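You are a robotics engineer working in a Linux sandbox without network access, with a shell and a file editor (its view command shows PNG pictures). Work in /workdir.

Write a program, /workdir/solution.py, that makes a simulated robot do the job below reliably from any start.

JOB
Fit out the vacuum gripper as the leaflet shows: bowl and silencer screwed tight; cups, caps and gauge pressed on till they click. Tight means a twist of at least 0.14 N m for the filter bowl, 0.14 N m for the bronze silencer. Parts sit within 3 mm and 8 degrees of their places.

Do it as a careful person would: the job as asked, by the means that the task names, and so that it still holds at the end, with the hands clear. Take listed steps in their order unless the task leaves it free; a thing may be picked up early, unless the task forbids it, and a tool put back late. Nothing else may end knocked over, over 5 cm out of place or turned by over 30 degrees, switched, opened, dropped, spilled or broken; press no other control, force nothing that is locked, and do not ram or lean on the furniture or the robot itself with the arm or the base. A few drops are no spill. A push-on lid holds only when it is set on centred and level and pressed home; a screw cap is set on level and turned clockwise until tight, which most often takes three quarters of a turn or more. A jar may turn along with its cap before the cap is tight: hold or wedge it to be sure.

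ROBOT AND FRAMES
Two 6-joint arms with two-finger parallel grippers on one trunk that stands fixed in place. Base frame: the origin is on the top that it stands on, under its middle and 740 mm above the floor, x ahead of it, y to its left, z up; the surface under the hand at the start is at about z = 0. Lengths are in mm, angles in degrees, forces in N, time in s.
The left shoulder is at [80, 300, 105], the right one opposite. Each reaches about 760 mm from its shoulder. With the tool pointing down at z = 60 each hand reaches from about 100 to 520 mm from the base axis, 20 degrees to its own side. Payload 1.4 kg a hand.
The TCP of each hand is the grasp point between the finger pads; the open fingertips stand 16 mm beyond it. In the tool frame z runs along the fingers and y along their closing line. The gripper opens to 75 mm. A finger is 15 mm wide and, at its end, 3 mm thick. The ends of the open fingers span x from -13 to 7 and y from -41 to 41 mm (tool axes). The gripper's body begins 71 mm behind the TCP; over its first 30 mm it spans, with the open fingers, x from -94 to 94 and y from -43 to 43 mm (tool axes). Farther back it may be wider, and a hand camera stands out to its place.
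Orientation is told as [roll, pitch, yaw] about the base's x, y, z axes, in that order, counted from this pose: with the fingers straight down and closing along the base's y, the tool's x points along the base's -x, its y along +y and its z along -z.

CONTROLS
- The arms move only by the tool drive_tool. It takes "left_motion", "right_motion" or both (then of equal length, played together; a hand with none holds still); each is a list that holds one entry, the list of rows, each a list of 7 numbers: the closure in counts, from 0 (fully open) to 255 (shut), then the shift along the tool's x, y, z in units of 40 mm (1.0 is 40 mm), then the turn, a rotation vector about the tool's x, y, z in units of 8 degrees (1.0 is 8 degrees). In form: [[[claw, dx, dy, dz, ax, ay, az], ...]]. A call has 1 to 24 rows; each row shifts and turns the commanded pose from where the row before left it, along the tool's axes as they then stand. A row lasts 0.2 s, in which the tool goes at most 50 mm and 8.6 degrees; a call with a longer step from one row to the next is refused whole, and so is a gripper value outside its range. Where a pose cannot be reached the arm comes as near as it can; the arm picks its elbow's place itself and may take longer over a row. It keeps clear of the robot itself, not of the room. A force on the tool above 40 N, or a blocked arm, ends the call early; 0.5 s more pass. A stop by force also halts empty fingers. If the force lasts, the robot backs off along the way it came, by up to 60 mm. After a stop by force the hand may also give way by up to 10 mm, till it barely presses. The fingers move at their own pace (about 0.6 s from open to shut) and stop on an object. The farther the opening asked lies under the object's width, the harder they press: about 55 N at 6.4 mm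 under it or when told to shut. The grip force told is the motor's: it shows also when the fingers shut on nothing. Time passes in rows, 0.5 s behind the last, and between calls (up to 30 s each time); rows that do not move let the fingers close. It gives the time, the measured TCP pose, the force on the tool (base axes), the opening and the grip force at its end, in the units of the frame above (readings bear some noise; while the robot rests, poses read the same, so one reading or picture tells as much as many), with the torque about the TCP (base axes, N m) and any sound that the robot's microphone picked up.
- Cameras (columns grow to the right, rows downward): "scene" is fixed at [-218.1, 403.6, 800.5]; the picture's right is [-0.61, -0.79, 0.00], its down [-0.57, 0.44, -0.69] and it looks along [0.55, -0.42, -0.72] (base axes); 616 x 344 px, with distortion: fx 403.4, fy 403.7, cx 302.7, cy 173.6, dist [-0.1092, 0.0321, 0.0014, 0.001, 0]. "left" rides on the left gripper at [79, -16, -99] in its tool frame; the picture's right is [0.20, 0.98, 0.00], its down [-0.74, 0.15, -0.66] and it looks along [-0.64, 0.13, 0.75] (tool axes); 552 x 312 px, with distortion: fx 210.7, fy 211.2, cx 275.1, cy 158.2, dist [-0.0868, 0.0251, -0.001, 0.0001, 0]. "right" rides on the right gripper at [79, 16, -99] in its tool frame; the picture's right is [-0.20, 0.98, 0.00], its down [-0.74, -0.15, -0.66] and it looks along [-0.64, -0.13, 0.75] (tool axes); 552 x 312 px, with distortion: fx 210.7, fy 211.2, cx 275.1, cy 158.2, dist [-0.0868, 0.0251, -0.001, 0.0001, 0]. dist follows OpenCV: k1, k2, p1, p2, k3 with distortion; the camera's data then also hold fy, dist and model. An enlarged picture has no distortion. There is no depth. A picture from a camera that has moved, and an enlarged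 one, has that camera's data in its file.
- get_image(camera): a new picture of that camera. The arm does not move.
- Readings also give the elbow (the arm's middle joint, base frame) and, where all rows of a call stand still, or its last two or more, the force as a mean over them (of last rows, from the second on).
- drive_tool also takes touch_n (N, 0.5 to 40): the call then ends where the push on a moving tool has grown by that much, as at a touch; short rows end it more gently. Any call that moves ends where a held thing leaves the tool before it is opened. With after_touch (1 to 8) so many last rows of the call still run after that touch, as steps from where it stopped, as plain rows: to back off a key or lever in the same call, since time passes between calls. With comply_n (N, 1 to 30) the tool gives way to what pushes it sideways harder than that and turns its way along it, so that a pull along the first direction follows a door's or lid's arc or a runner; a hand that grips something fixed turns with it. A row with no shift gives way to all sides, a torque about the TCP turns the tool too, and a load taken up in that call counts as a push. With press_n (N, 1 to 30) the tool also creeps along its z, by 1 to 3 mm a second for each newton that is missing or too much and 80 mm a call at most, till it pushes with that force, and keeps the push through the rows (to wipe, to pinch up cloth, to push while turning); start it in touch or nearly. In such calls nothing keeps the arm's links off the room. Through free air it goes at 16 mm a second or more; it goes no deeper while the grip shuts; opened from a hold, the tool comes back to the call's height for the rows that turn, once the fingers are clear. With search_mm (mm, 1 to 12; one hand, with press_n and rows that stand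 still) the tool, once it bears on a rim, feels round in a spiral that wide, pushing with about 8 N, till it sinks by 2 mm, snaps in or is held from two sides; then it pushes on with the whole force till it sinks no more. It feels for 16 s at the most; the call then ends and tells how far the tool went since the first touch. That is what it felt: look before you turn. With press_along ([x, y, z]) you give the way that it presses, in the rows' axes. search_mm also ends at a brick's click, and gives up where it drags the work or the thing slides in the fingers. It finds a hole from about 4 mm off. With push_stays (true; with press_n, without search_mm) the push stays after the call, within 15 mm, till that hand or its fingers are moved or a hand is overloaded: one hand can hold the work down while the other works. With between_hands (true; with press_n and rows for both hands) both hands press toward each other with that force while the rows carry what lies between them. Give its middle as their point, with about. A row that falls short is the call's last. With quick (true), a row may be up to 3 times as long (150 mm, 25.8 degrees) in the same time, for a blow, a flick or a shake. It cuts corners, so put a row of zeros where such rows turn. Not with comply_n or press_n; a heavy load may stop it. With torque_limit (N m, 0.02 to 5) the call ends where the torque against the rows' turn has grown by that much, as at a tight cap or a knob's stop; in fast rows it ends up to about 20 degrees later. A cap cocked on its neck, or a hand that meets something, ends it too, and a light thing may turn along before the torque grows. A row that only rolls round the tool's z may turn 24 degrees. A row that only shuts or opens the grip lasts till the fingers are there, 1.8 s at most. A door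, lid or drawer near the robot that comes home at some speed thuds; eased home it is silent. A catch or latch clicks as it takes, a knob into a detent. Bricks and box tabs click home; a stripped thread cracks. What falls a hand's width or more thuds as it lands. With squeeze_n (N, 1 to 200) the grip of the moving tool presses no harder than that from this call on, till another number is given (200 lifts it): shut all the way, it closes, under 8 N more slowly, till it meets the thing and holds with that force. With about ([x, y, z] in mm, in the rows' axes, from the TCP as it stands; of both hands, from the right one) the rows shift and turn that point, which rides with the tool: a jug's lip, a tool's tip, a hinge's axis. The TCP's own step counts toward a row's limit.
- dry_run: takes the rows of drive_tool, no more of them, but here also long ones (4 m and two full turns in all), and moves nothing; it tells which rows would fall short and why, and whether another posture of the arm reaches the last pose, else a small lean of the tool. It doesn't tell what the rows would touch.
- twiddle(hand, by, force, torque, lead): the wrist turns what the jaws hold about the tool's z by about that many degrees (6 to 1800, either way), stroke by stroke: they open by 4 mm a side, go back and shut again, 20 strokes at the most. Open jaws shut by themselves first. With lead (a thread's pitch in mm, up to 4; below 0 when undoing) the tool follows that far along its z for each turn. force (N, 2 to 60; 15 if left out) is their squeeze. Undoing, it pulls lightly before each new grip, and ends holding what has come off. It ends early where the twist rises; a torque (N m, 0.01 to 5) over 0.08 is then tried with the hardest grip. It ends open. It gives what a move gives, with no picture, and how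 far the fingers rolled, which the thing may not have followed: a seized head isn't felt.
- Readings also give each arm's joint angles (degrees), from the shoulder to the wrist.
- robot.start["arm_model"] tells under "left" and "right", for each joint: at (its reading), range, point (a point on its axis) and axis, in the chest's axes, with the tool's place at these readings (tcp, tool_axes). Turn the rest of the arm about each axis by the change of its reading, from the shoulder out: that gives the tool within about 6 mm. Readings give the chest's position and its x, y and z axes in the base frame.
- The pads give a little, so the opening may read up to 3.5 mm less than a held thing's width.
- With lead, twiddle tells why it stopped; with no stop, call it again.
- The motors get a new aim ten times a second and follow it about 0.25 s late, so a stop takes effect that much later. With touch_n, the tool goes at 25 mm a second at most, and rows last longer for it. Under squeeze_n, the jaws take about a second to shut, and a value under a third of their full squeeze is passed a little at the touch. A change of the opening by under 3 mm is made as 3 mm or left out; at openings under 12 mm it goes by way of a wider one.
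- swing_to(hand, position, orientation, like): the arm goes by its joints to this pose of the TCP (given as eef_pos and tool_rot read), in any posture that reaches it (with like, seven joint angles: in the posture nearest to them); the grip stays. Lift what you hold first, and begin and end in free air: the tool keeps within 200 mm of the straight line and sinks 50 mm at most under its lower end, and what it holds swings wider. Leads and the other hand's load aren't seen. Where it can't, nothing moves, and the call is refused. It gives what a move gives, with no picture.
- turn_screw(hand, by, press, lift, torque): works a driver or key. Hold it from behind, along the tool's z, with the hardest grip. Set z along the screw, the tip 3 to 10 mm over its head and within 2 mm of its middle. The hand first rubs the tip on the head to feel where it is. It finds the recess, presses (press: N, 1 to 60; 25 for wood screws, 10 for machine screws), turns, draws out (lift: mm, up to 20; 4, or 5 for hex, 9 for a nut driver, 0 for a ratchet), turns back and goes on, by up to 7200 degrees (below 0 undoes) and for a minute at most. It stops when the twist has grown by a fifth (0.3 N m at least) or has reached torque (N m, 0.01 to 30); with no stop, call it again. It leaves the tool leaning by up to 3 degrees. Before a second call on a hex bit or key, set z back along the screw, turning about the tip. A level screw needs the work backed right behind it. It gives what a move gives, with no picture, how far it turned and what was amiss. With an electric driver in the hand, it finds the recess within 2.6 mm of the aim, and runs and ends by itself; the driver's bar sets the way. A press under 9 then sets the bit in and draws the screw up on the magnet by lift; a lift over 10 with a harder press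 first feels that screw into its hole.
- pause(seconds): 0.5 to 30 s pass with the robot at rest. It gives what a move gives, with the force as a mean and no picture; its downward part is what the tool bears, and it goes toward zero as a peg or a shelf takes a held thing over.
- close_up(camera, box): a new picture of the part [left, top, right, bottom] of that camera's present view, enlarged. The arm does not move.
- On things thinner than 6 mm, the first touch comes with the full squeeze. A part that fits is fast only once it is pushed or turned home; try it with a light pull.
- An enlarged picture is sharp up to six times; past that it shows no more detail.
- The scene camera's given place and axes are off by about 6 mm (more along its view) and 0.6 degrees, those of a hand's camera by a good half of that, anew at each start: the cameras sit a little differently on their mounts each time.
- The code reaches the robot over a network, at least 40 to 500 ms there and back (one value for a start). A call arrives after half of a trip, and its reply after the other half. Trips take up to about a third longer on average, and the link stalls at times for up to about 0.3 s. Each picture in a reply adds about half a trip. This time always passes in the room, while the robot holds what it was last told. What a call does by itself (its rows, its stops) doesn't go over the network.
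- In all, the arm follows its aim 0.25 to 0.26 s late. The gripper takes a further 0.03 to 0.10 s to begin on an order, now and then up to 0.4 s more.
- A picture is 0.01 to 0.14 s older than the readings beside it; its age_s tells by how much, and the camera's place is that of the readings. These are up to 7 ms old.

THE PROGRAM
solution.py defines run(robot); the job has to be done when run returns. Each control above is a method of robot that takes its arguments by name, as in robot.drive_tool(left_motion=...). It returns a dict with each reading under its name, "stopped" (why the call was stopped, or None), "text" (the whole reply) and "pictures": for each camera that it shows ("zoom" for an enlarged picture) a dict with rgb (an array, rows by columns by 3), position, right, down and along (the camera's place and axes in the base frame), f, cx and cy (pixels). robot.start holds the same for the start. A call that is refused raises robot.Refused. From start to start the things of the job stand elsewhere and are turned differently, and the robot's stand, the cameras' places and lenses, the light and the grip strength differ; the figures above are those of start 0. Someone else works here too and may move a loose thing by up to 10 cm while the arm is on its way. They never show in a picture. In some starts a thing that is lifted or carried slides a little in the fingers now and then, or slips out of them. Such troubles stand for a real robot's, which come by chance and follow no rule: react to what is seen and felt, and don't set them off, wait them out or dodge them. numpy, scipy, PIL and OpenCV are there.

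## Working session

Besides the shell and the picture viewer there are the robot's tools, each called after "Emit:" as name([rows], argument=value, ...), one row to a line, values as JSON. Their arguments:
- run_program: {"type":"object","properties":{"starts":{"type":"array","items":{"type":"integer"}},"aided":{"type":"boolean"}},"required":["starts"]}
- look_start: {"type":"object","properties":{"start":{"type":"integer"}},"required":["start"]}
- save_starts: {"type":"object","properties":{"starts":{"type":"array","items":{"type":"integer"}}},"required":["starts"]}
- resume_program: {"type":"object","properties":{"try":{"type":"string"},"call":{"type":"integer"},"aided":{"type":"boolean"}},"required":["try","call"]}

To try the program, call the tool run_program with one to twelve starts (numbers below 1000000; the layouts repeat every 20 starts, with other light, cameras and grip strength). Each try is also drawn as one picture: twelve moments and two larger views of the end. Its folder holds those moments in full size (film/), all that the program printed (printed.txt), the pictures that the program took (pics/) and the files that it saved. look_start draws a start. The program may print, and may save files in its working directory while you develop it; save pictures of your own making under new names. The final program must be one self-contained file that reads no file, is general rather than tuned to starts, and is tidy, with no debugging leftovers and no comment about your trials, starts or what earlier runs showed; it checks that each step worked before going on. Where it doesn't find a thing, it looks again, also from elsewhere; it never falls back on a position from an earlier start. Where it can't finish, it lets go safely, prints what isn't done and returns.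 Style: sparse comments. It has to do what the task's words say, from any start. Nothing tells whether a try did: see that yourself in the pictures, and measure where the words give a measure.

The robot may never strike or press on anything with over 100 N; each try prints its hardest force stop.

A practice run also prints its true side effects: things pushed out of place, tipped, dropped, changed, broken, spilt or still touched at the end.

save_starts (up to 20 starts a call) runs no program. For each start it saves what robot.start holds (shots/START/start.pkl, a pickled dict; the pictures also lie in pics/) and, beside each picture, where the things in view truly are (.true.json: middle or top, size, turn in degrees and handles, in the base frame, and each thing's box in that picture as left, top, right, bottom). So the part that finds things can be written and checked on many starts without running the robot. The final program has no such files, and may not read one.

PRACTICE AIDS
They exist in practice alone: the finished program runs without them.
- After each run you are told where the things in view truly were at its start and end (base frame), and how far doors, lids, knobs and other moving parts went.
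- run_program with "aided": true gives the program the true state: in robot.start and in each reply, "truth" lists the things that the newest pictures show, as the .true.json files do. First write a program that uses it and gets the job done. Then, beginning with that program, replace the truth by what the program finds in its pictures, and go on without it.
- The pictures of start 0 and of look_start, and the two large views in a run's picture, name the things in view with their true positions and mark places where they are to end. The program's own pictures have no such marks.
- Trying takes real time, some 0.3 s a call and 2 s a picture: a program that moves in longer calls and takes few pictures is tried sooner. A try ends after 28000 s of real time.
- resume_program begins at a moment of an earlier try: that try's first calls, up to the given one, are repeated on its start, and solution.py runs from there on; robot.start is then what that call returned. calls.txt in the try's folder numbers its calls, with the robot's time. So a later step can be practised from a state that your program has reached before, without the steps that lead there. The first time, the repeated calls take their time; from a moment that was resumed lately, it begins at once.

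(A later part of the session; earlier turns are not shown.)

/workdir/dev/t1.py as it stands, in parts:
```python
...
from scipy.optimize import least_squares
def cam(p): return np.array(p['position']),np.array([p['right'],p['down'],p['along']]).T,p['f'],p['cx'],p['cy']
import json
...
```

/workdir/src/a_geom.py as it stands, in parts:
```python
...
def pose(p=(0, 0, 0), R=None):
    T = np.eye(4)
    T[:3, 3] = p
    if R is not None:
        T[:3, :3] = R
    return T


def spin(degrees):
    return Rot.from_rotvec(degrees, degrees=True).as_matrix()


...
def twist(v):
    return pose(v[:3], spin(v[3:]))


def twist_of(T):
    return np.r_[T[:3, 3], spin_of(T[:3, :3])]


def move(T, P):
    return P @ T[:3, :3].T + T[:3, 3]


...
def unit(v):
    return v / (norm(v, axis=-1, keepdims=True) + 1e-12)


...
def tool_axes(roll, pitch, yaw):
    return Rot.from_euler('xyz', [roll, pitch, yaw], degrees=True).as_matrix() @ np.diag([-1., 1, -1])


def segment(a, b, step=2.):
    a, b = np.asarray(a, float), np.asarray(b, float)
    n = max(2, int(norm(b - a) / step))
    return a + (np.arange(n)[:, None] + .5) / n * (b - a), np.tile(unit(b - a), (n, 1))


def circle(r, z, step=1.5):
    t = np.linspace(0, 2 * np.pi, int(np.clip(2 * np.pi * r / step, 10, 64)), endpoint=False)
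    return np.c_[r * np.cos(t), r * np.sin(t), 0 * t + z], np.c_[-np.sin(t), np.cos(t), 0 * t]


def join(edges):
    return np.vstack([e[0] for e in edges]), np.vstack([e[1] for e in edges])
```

View /workdir/pics/a.png

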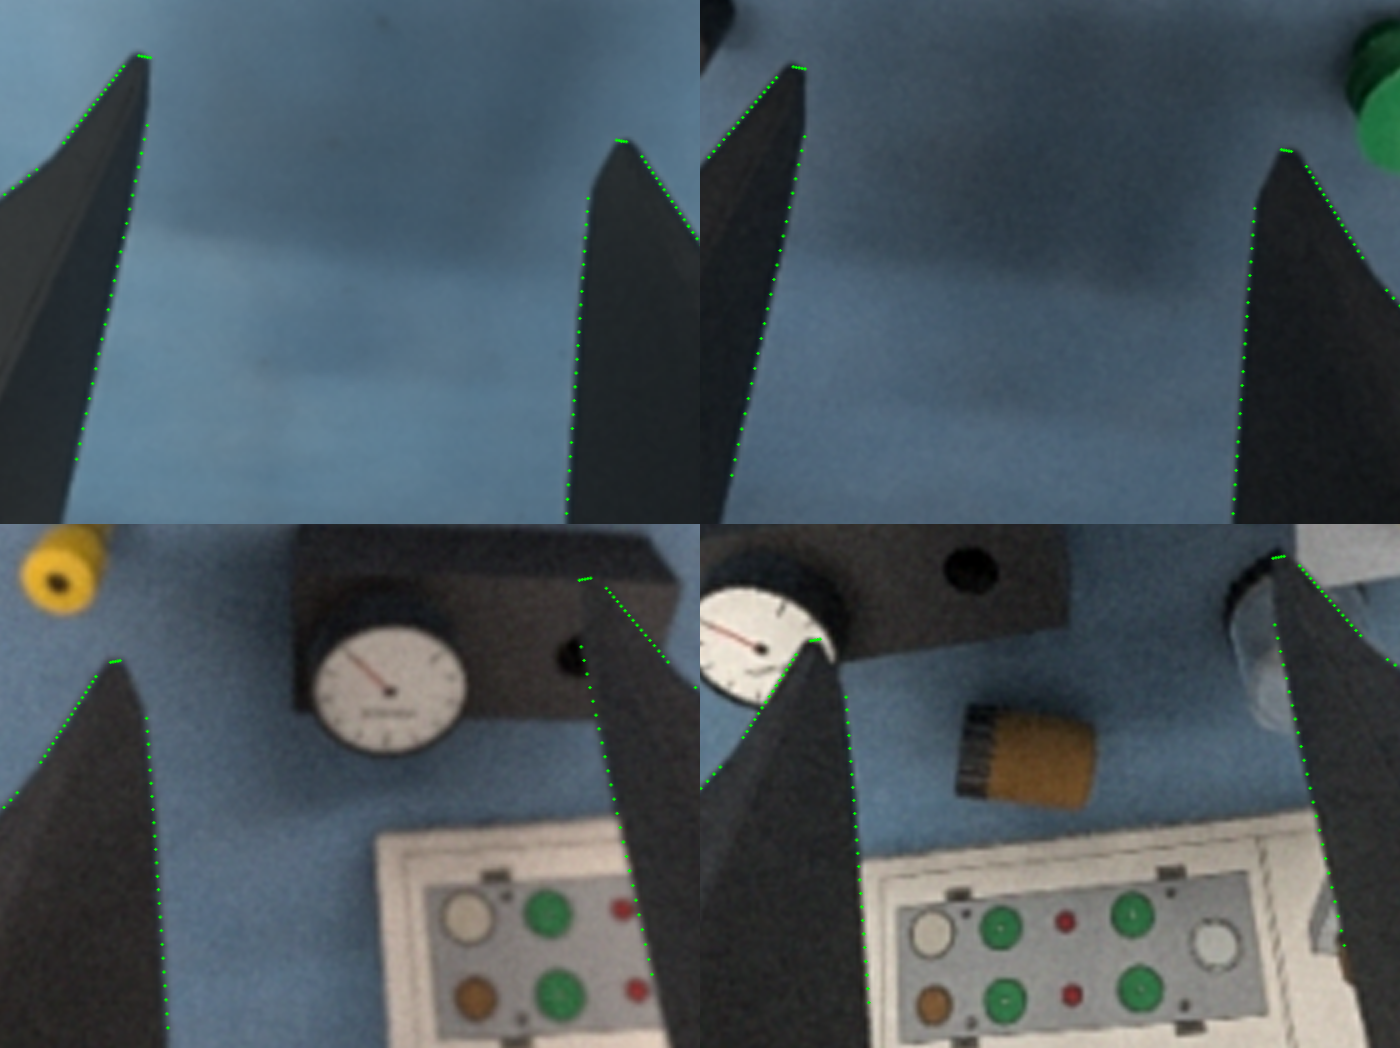

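```bash
cd /workdir; cat > src/b_shapes.py <<'E'
# ---------------------------------------------------------------- shapes

class Solid:
    """Body of revolution about z, given by its outline of (radius, height) from foot to top."""

    def __init__(self, outline, faint=()):
        self.outline = o = np.array(outline, float)
        self.radius, self.height = o.max(0)
        self.centre = Z * self.height / 2
        self.bound = np.hypot(self.radius, self.height / 2)
        self.rims = [circle(r, z) for i, (r, z) in enumerate(o) if r > 0 and i not in faint]
        section = np.zeros((int(self.height * 20) + 21, int(self.radius * 20) + 31), np.uint8)
        corners = np.where(o[:, :1] > 0, o, o - [.5, 0]) * 20 + 10
        cv2.fillPoly(section, [np.round(corners).astype(np.int32)], 1)
        self.section = cv2.erode(section, np.ones((3, 3), np.uint8)) > 0

    def edges(self, eye):
        edges = list(self.rims)
        reach, side = np.hypot(eye[0], eye[1]), np.arctan2(eye[1], eye[0])
        for (r0, z0), (r1, z1) in zip(self.outline, self.outline[1:]):
            if z1 - z0 > 2.2:
                cos = (r0 - (r1 - r0) / (z1 - z0) * (z0 - eye[2])) / reach
                for t in side + np.array([-1, 1]) * np.arccos(cos) if abs(cos) < 1 else ():
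                    e = np.array([np.cos(t), np.sin(t), 0])
                    edges.append(segment(r0 * e + z0 * Z, r1 * e + z1 * Z, 1.5))
        return join(edges)

    def holds(self, P):
        rows, cols = self.section.shape
        r = (np.hypot(P[..., 0], P[..., 1]) * 20 + 10).astype(int).clip(0, cols - 1)
        return self.section[(P[..., 2] * 20 + 10).astype(int).clip(0, rows - 1), r]

    def distance(self, P):
        d = np.stack([np.hypot(P[..., 0], P[..., 1]) - self.radius,
                      abs(P[..., 2] - self.height / 2) - self.height / 2], -1)
        return norm(np.maximum(d, 0), axis=-1) + np.minimum(d.max(-1), 0)


class Nut(Solid):
    def __init__(self, r, height):
        super().__init__([(0, 0), (.86 * r, 0), (.86 * r, height), (0, height)])
        v = [r * np.array([np.cos(t), np.sin(t), 0]) for t in np.radians(np.arange(0, 361, 60))]
        self.lines = join([segment(a + z * Z, b + z * Z) for a, b in zip(v, v[1:]) for z in (0, height)])

    def edges(self, eye):
        return self.lines


class Box:
    def __init__(self, low, high):
        low, high = np.array(low, float), np.array(high, float)
        self.centre, self.half = (low + high) / 2, (high - low) / 2
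        self.bound = norm(self.half)
        signs = np.array([(a, b, c) for a in (-1, 1) for b in (-1, 1) for c in (-1, 1)])
        self.corners = self.centre + signs * self.half
        self.lines = join([segment(self.corners[i], self.corners[j], 3.) for i in range(8) for j in range(i)
                           if abs(signs[i] - signs[j]).sum() == 2])

    def edges(self, eye):
        return self.lines

    def holds(self, P):
        return (abs(P - self.centre) < self.half - .02).all(-1)

    def distance(self, P):
        d = abs(P - self.centre) - self.half
        return norm(np.maximum(d, 0), axis=-1) + np.minimum(d.max(-1), 0)


def post(r, foot, top, chamfer):
    return Solid([(0, foot), (r, foot), (r, top - chamfer), (r - chamfer, top), (0, top)])


# The manifold's frame: origin on its top between the nipples, y toward the filter.
DECK = 46.
NIPPLES = [(29, 0), (-29, 0)]
STEMS = [(29, 55), (29, -55), (-29, 55), (-29, -55)]
FILTER, PORT, FITTING = (0, 118), (28, -115), (-30, -115)
PLATE = Box((-55, -145, -30), (55, 150, 0))
MANIFOLD = [(PLATE, pose())] + [(shape, pose((*xy, 0))) for shape, places in [
    (Nut(9.35, 4.1), STEMS), (post(4.95, 4.1, 41.15, 1.5), STEMS),
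    (Nut(8.85, 2.7), NIPPLES), (post(3.9, 2.7, 15., 1.2), NIPPLES),
    (Solid([(0, 0), (15, 0), (15, 10.15), (0, 10.15)]), [FILTER]), (post(4.85, 10.15, 24.1, 1.45), [FILTER]),
    (Solid([(6, 0), (11.25, 0), (11.25, 9.2), (10.4, 10), (6, 10)], faint=[0]), [PORT]),
    (Solid([(4.1, 0), (7.6, 0), (7.6, 8), (7.35, 10.6), (4.1, 10.6)], faint=[0]), [FITTING])] for xy in places]


def finger_outline(width):
    """Edges of the two fingers as their own camera sees them, in the tool frame."""
    lines = [((-5.3, 0, 15), (-40.7, 1.9, -24)), ((6.7, .3, 16), (6.7, 2, 16)),
             ((7, 3.5, 12), (7, 7.1, -8)), ((7, 8.8, -14), (7, 17.2, -34))]
    return join([segment(*(np.array(line) + Y * width / 2) * [1, side, 1], .3 if line[0][2] == 16 else 1.5)
                 for side in (-1, 1) for line in lines])


FINGER = np.array([(-5.3, 0, 16), (6.7, 0, 16), (6.7, 2.5, 16), (7, 7.5, -11), (7, 20, -42), (7, 2, -42), (-55, 2, -42)])


E
cat > src/c_vision.py <<'E'
# ---------------------------------------------------------------- pictures and edge fitting

def hidden(P, eye, things):
    """Which points are covered, seen from the eye, by things given as (shape, pose)."""
    ray = unit(eye - P)
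    covered = np.zeros(len(P), bool)
    for shape, T in things:
        to = move(T, shape.centre) - P
        t = (to * ray).sum(1)
        i = np.flatnonzero(~covered & (t > -shape.bound) & ((to * to).sum(1) - t * t < shape.bound ** 2))
        low, high = np.maximum(t[i] - shape.bound, .4), np.maximum(t[i] + shape.bound, .4)
        steps = low[:, None] + (high - low)[:, None] * np.linspace(0, 1, 32) ** 2
        covered[i] = shape.holds(move(inv(T), P[i, None] + ray[i, None] * steps[..., None])).any(1)
    return covered


def sample(image, u):
    flat = u.reshape(len(u), -1, 2).astype(np.float32)
    values = cv2.remap(image, flat[..., 0], flat[..., 1], cv2.INTER_LINEAR, borderMode=cv2.BORDER_REPLICATE)
    return values.reshape(u.shape[:-1] + image.shape[2:])


class View:
    """A picture; T is the camera's pose, at first as it was read."""
    BORDER = 160

    def __init__(self, picture):
        self.rgb = np.asarray(picture['rgb'], np.float32)
        self.f, self.middle = picture['f'], np.array([picture['cx'], picture['cy']])
        axes = Rot.from_matrix(np.array([picture['right'], picture['down'], picture['along']]).T)
        self.T = pose(picture['position'], axes.as_matrix())
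        self.size = np.array(self.rgb.shape[1::-1])
        self.masked = np.zeros(self.rgb.shape[:2], np.uint8)
        self.tone = np.sqrt(self.rgb / 255 + .01)
        self.smooth = cv2.GaussianBlur(self.tone, (0, 0), .7)
        self.grain = np.median(norm(self.smooth[:, 2:] - self.smooth[:, :-2], axis=2)) / 2
        self.edge_maps = None

    def pixel(self, Q):
        return Q[..., :2] / np.maximum(Q[..., 2:], 1) * self.f + self.middle

    def project(self, P):
        return self.pixel(move(inv(self.T), P))

    def ground(self, u, z):
        ray = np.concatenate([(u - self.middle) / self.f, np.ones(np.shape(u)[:-1] + (1,))], -1) @ self.T[:3, :3].T
        return self.T[:3, 3] + ray * (z - self.T[2, 3]) / np.minimum(ray[..., 2:], -1e-3)

    def shows(self, u):
        x, y = np.clip(u, 0, self.size - 1).astype(int).T
        return ((u > 2) & (u < self.size - 3)).all(1) & (self.masked[y, x] == 0)

    def hull(self, u, grow=0):
        mask = np.zeros_like(self.masked)
        corners = cv2.convexHull(np.round(np.clip(u, -1e4, 1e4)).astype(np.int32))
        cv2.fillConvexPoly(mask, corners, 1)
        if grow:
            cv2.polylines(mask, [corners], True, 1, int(2 * grow))
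        return mask

    def trace(self, M, P, D):
        """Pixels, edge normals and camera coordinates of edge points P with directions D under the pose M."""
        Q = move(M, P)
        u = self.pixel(Q)
        t = unit(self.pixel(Q + .05 * D @ M[:3, :3].T) - u)
        return u, np.c_[-t[:, 1], t[:, 0]], Q

    def nearest_edges(self, u, n, reach):
        s = np.arange(-reach - 1.5, reach + 1.6, .5)
        line = u[:, None] + s[:, None] * n[:, None]
        along = n[:, None, ::-1] * [1, -1]
        profile = sum(sample(self.smooth, line + k * along) for k in (-1.5, 0, 1.5)) / 3
        slope = norm(profile[:, 3:] - profile[:, :-3], axis=2) / 1.5
        a, b, c = slope[:, :-2], slope[:, 1:-1], slope[:, 2:]
        offset = (s[2:-3] + .25) + .25 * (a - c) / np.minimum(a - 2 * b + c, -1e-9)
        peak = (b >= a) & (b > c) & (b > max(.007, 1.7 * self.grain))
        strength = np.where(peak, np.minimum(b / .06, 1), 0)
        best = (np.sqrt(strength) * np.exp(-2 * np.minimum(abs(offset) / reach, 5) ** 2)).argmax(1)
        i = np.arange(len(u))
        return np.where(peak[i, best], offset[i, best], 0), strength[i, best]

    def best_shift(self, u, n, reach):
        """The shift that lays the most edge points on edges of their direction, and its score."""
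        if self.edge_maps is None:
            soft = cv2.GaussianBlur(self.tone, (0, 0), 1.)
            gx, gy = cv2.Sobel(soft, cv2.CV_32F, 1, 0) / 8, cv2.Sobel(soft, cv2.CV_32F, 0, 1) / 8
            a, b = (gx * gx - gy * gy).sum(2), 2 * (gx * gy).sum(2)
            power, way = np.hypot(a, b), np.arctan2(b, a) / 2
            maps = [power / (power + .018 ** 2) * np.cos(way - k * np.pi / 8) ** 8 for k in range(8)]
            maps = [cv2.GaussianBlur(cv2.dilate(m, np.ones((2, 2))), (0, 0), 1.2) - .08 for m in maps]
            self.edge_maps = [np.pad(m * (self.masked == 0), self.BORDER) for m in maps]
        reach = int(min(reach, self.BORDER / 2 - 1))
        ways = np.round(np.arctan2(n[:, 1], n[:, 0]) * 8 / np.pi).astype(int) % 8
        near = ((u > -reach) & (u < self.size + reach)).all(1)
        total = np.zeros((2 * reach + 1,) * 2, np.float32)
        for (x, y), k in zip(np.round(u[near] + .5).astype(int) + self.BORDER - reach, ways[near]):
            total += self.edge_maps[k][y:y + 2 * reach + 1, x:x + 2 * reach + 1]
        y, x = np.unravel_index(total.argmax(), total.shape)
        return np.array([x, y]) - reach, total.max()


class Fit:
    """Fits a rigid set of things to the edges in a view.

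    M takes the set's frame to the camera's. Each column of `freedom` is a twist in the
    set's frame (mm, degrees) of the size by which M may be wrong.
    """

    def __init__(self, view, things, M, freedom, covers=()):
        self.view, self.things, self.covers = view, things, list(covers)
        self.start, self.freedom = M, freedom
        self.x = np.zeros(freedom.shape[1])
        self.share = self.count = self.score = 0

    @property
    def M(self):
        return self.start @ twist(self.freedom @ self.x)

    def outline(self):
        eye = inv(self.M)[:3, 3]
        edges = []
        for shape, T in self.things:
            P, D = shape.edges(move(inv(T), eye))
            edges.append((move(T, P), D @ T[:3, :3].T))
        P, D = join(edges)
        Q = move(self.M, P)
        keep = (Q[:, 2] > 20) & (abs(self.view.pixel(Q) - self.view.size / 2) < self.view.size / 2 + 80).all(1)
        keep[keep] = ~hidden(P[keep], eye, list(self.things) + self.covers)
        return P[keep], D[keep]

    def flow(self, P):
        """How the points' pixels change with x."""
        u = self.view.pixel(move(self.M, P))
        steps = [self.start @ twist(self.freedom @ (self.x + e)) for e in np.eye(len(self.x)) * 1e-3]
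        return np.stack([self.view.pixel(move(M, P)) - u for M in steps], -1) * 1e3

    def search(self, spread=3., step=3.):
        """Tries the ways in which the outline may deform, each with all shifts."""
        P, D = self.outline()
        thin = slice(None, None, 1 + len(P) // 350)
        P, D = P[thin], D[thin]
        if len(P) < 12:
            return self
        flow = self.flow(P)
        shift = flow.mean(0)
        to_x = shift.T @ inv(shift @ shift.T + np.eye(2))
        still = np.eye(len(self.x)) - to_x @ shift
        _, sizes, modes = np.linalg.svd(((flow - shift) @ still).reshape(-1, len(self.x)), full_matrices=False)
        tries = np.zeros((1, len(self.x)))
        for size, mode in zip(sizes[:3] / np.sqrt(len(P)), modes @ still.T):
            n = min(int(.75 * spread * size / step), 3)
            tries = (tries[:, None] + np.arange(-n, n + 1)[:, None] * mode * .75 * spread / (n + .5)).reshape(-1, len(self.x))
        reach = spread * norm(shift, 2) + 2
        found = []
        for x in self.x + tries:
            u, n, _ = self.view.trace(self.start @ twist(self.freedom @ x), P, D)
            d, score = self.view.best_shift(u, n, reach)
            found.append((score, x + to_x @ d))
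        self.x = max(found, key=lambda f: f[0])[1]
        return self

    def refine(self, reaches=(6, 4, 3, 2, 2)):
        for k, reach in enumerate(reaches):
            if k in (0, 2):
                outline = self.outline()
            u, n, _ = self.view.trace(self.M, *outline)
            seen = self.view.shows(u)
            if seen.sum() < 12:
                self.share = self.count = self.score = 0
                return self
            gap, strength = self.view.nearest_edges(u[seen], n[seen], reach)
            J = (self.flow(outline[0][seen]) * n[seen, :, None]).sum(1)
            dx = np.zeros_like(self.x)
            for _ in range(6):
                w = strength / (1 + (4 * (gap - J @ dx) / reach) ** 2)
                self.information = J.T @ (J * w[:, None]) + np.eye(len(dx))
                dx = np.linalg.solve(self.information, J.T @ (w * gap) - self.x)
            self.x = self.x + dx
        hit = (strength > 0) & (abs(gap - J @ dx) < .8)
        self.count, self.share, self.score = hit.sum(), hit.mean(), np.sqrt(strength)[hit].sum()
        return self


def freedoms(shift, turn, about=(0, 0, 0), axes=np.eye(3)):
    """Twists along and around the given axes through a point; zero sizes are left out."""
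    columns = [np.r_[s * a, 0, 0, 0] for s, a in zip(np.broadcast_to(shift, 3), axes.T) if s]
    columns += [np.r_[np.cross(about, np.radians(t * a)), t * a] for t, a in zip(np.broadcast_to(turn, 3), axes.T) if t]
    return np.array(columns).T


E
cat > dev/util.py <<'E'
import pickle, json, glob, os, time, sys
np.set_printoptions(suppress=True,linewidth=200,precision=2)
def show(view,fits=(),k=2,crop=None,pts=None,gamma=.8):
    im=(255*(view.rgb[:,:,::-1]/255)**gamma).astype(np.uint8)
    im=cv2.resize(im,None,fx=k,fy=k,interpolation=cv2.INTER_CUBIC)
    U=[]
    for f in fits:
        u,n,_=view.trace(f.M,*f.outline());U.append(u[view.shows(u)])
    if pts is not None: U.append(pts)
    for j,u in enumerate(U):
        for x,y in u:
            if abs(x)<5000 and abs(y)<5000: cv2.circle(im,(int((x+.5)*k*8-4),int((y+.5)*k*8-4)),7,[(0,255,0),(255,0,255),(0,255,255)][j%3],-1,cv2.LINE_AA,3)
    if crop is not None:
        x,y,w,h=crop;im=cv2.getRectSubPix(im,(w,h),(float(x*k),float(y*k)))
    return im
def mosaic(ims,n,name='pics/a.png',scale=1):
    h=max(i.shape[0] for i in ims);w=max(i.shape[1] for i in ims)
    ims=[np.pad(i,((0,h-i.shape[0]),(0,w-i.shape[1]),(0,0))) for i in ims]
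    ims+= [ims[0]*0]*(-len(ims)%n)
    m=np.vstack([np.hstack(ims[i:i+n]) for i in range(0,len(ims),n)])
    if scale!=1: m=cv2.resize(m,None,fx=scale,fy=scale,interpolation=cv2.INTER_AREA)
    cv2.imwrite(name,m)
def label(im,t):
    im=np.ascontiguousarray(im);cv2.putText(im,t,(3,14),0,.45,(0,0,0),3);cv2.putText(im,t,(3,14),0,.45,(255,255,255),1);return im
E
cat > dev/t11.py <<'E'
for f in ('src/a_geom.py','src/b_shapes.py','src/c_vision.py','dev/util.py'): exec(open(f).read())
out=pickle.load(open('dev/views.pkl','rb'))
V=pickle.load(open('dev/man4.pkl','rb'))[0]+pickle.load(open('dev/man3.pkl','rb'))[0]
W=pose([336,57,DECK],spin([0,0,1.]));rng=np.random.default_rng(0);E=[];t=time.time()
for o,(p,C,R) in list(zip(out,V))[::3]:
    v=View(o[2]);ref=pose((C-[.14,-2.64,0])*.9835,R)
    for s in(-1,1): v.masked|=v.hull(v.project(move(pose(o[6][o[1]+'_eef_pos'],tool_axes(*o[6][o[1]+'_tool_rot'])),(FINGER+Y*37.5)*[1,s,1])),12)
    C0=ref@twist(np.r_[rng.normal(0,5,3),rng.normal(0,2,3)])
    f=Fit(v,MANIFOLD,inv(C0),freedoms(5,2,C0[:3,3])).search().refine()
    e=twist_of(f.M@ref);E.append(e);print(round(f.share,2),f.count,e,round(v.grain,4))
print(np.std(E,0),(time.time()-t)/len(E))
E
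python3 dev/t11.py
```

```text
0.83 620 [ 0.38 -0.27  0.07 -0.01 -0.09 -0.13] 0.0036
0.83 788 [ 0.05  0.09 -0.27  0.02 -0.01 -0.05] 0.0037
0.81 724 [-0.18 -0.03 -0.09 -0.    0.05  0.03] 0.0034
0.83 641 [ 0.03 -0.12  0.14 -0.02 -0.01 -0.02] 0.0036
0.83 933 [ 0.28 -0.29 -0.08 -0.03 -0.06 -0.11] 0.0038
0.82 612 [-0.02  0.14 -0.14  0.05  0.01 -0.04] 0.0036
0.78 654 [ 0.31 -0.01 -0.1   0.02 -0.08 -0.06] 0.0037
0.84 633 [ 0.18 -0.2  -0.12 -0.06 -0.04 -0.04] 0.0037
0.74 793 [-0.36  0.29 -0.08  0.07  0.08  0.11] 0.0056
0.77 789 [-0.   -0.68 -0.14 -0.16  0.04 -0.04] 0.0052
0.75 751 [ 0.12 -0.32 -0.06 -0.06  0.   -0.02] 0.0053
0.73 661 [-0.55 -0.03  0.56  0.03  0.1   0.17] 0.0056
0.78 907 [-0.05 -0.36 -0.12 -0.08  0.03 -0.01] 0.005
0.74 748 [-0.65 -0.8   0.21 -0.14  0.12  0.05] 0.0047
0.76 972 [-0.08  0.28 -0.11  0.04  0.01 -0.05] 0.0057
0.83 810 [-0.3   0.14 -0.06  0.04  0.07  0.  ] 0.0056
0.86 782 [ 0.    0.06 -0.02  0.01 -0.   -0.01] 0.0057
0.86 798 [ 0.02  0.16 -0.1   0.03 -0.01  0.  ] 0.0055
0.84 906 [-0.08 -0.09  0.05 -0.02  0.01 -0.04] 0.0059
0.86 773 [ 0.35  0.22 -0.09  0.06 -0.08 -0.09] 0.0053
0.79 688 [ 0.36 -0.01 -0.14  0.01 -0.08 -0.07] 0.0057
0.86 734 [ 0.11  0.1  -0.08  0.03 -0.01 -0.01] 0.0051
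0.84 862 [-0.15 -0.3   0.09 -0.05  0.04  0.06] 0.0031
0.89 647 [ 0.26 -0.42  0.24 -0.08 -0.05 -0.06] 0.003
0.81 656 [-0.23 -0.06  0.04 -0.01  0.05 -0.02] 0.003
0.87 697 [-0.03 -0.02 -0.06 -0.02  0.02  0.01] 0.0028
0.8 913 [-0.29 -0.4   0.14 -0.06  0.04 -0.04] 0.003
0.83 988 [-0.25 -0.   -0.07  0.    0.06  0.03] 0.0031
0.79 869 [-0.03 -0.13  0.03 -0.03  0.    0.02] 0.0032
0.83 941 [-0.06  0.06 -0.17  0.01  0.02  0.04] 0.0034
[0.25 0.26 0.16 0.06 0.05 0.06] 0.5906439940134685
```

```bash
cd /workdir; cat > dev/t12.py <<'E'
for f in ('src/a_geom.py','src/b_shapes.py','src/c_vision.py','dev/util.py'): exec(open(f).read())
A=[r['pictures']['zoom'] for n,k,r in pickle.load(open('runs/005_start1/log.pkl','rb')) if n=='close_up']
B=[r['pictures']['zoom'] for n,k,r in pickle.load(open('runs/006_start1/log.pkl','rb')) if n=='close_up']
S=dict(
sleeve=Solid([(5.6,.9),(6.5,0),(9,0),(9.5,.5),(9.5,24.5),(9,25),(6.5,25),(5.6,24.1),(5.6,.9)]),
cap=Solid([(0,0),(7.5,0),(8,.5),(8,16.5),(6.5,18),(0,18)]),
element=Solid([(5.4,.8),(6.2,0),(11.3,0),(12,.7),(12,25.3),(11.3,26),(6.2,26),(5.4,25.2),(5.4,.8)]),
cartridge=Solid([(0,0),(4.3,0),(5.6,1.3),(5.6,26),(8.5,26),(8.5,42.2),(7.7,43),(3,43),(0,43)]),
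cup=Solid([(0,0),(8.5,0),(8.5,12),(15,17),(11,21),(15,25),(11,29),(17.5,35),(17.5,36),(3,31),(0,31)]),
bowl=Solid([(0,0),(20.3,0),(20.3,12),(18.5,12),(18.5,42),(16.5,44),(0,44)]),
gauge=Solid([(0,0),(4,0),(4,13),(7,13),(7,18),(20,18),(20,34),(18,34),(0,34)]),
silencer=Solid([(12,0),(16,0),(16,11),(15,11),(15,43),(13,45),(0,45)]))
T=[('sleeve',A[0],(233,211,0)),('sleeve',B[4],(437,208,0)),('cap',A[8],(216,-213,0)),('cup',B[0],(114,137,0)),('cup',A[2],(231,125,0)),('cartridge',B[2],(156,-20,0)),('bowl',B[6],(348,-344,0)),('bowl',B[7],(348,-344,0)),('gauge',B[8],(389,-232,21)),('gauge',B[9],(389,-232,21)),('element',B[10],(460,-208,0)),('silencer',A[6],None)]
ims=[]
for k,p,xy in T:
    v=View(p);P=pose(xy) if xy else pose((235,-59,16),spin([0,0,123])@spin([90,0,0]))@pose((0,0,-22.5))
    best=None
    for P in [P] if xy else [pose((235,-59,16),spin([0,0,a])@spin([90,0,0]))@pose((0,0,-22.5)) for a in range(0,360,20)]:
      for du in [(0,0),(-80,0),(80,0),(0,80),(0,-80)]:
        M=pose([du[0]*170/v.f,du[1]*170/v.f,0])@inv(v.T)@P
        f=Fit(v,[(S[k],pose())],M,freedoms(6,[2,2,0],S[k].centre)).search()
        f.start=f.M;f.x*=0;f.refine((8,6,4,4,3,3))
        if best is None or f.score>best.score: best=f
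    f=best;print(k,round(f.share,2),f.count)
    c=v.pixel(move(f.M,S[k].centre));ims.append(show(v,[f],2,(c[0],c[1],450,500),gamma=.7))
mosaic(ims,4)
E
python3 dev/t12.py
```

```text
sleeve 0.62 109
sleeve 0.68 111
cap 0.7 67
cup 0.62 117
cup 0.76 149
cartridge 0.69 100
bowl 0.5 134
bowl 0.43 107
gauge 0.62 110
gauge 0.68 149
element 0.86 171
silencer 0.5 117
```

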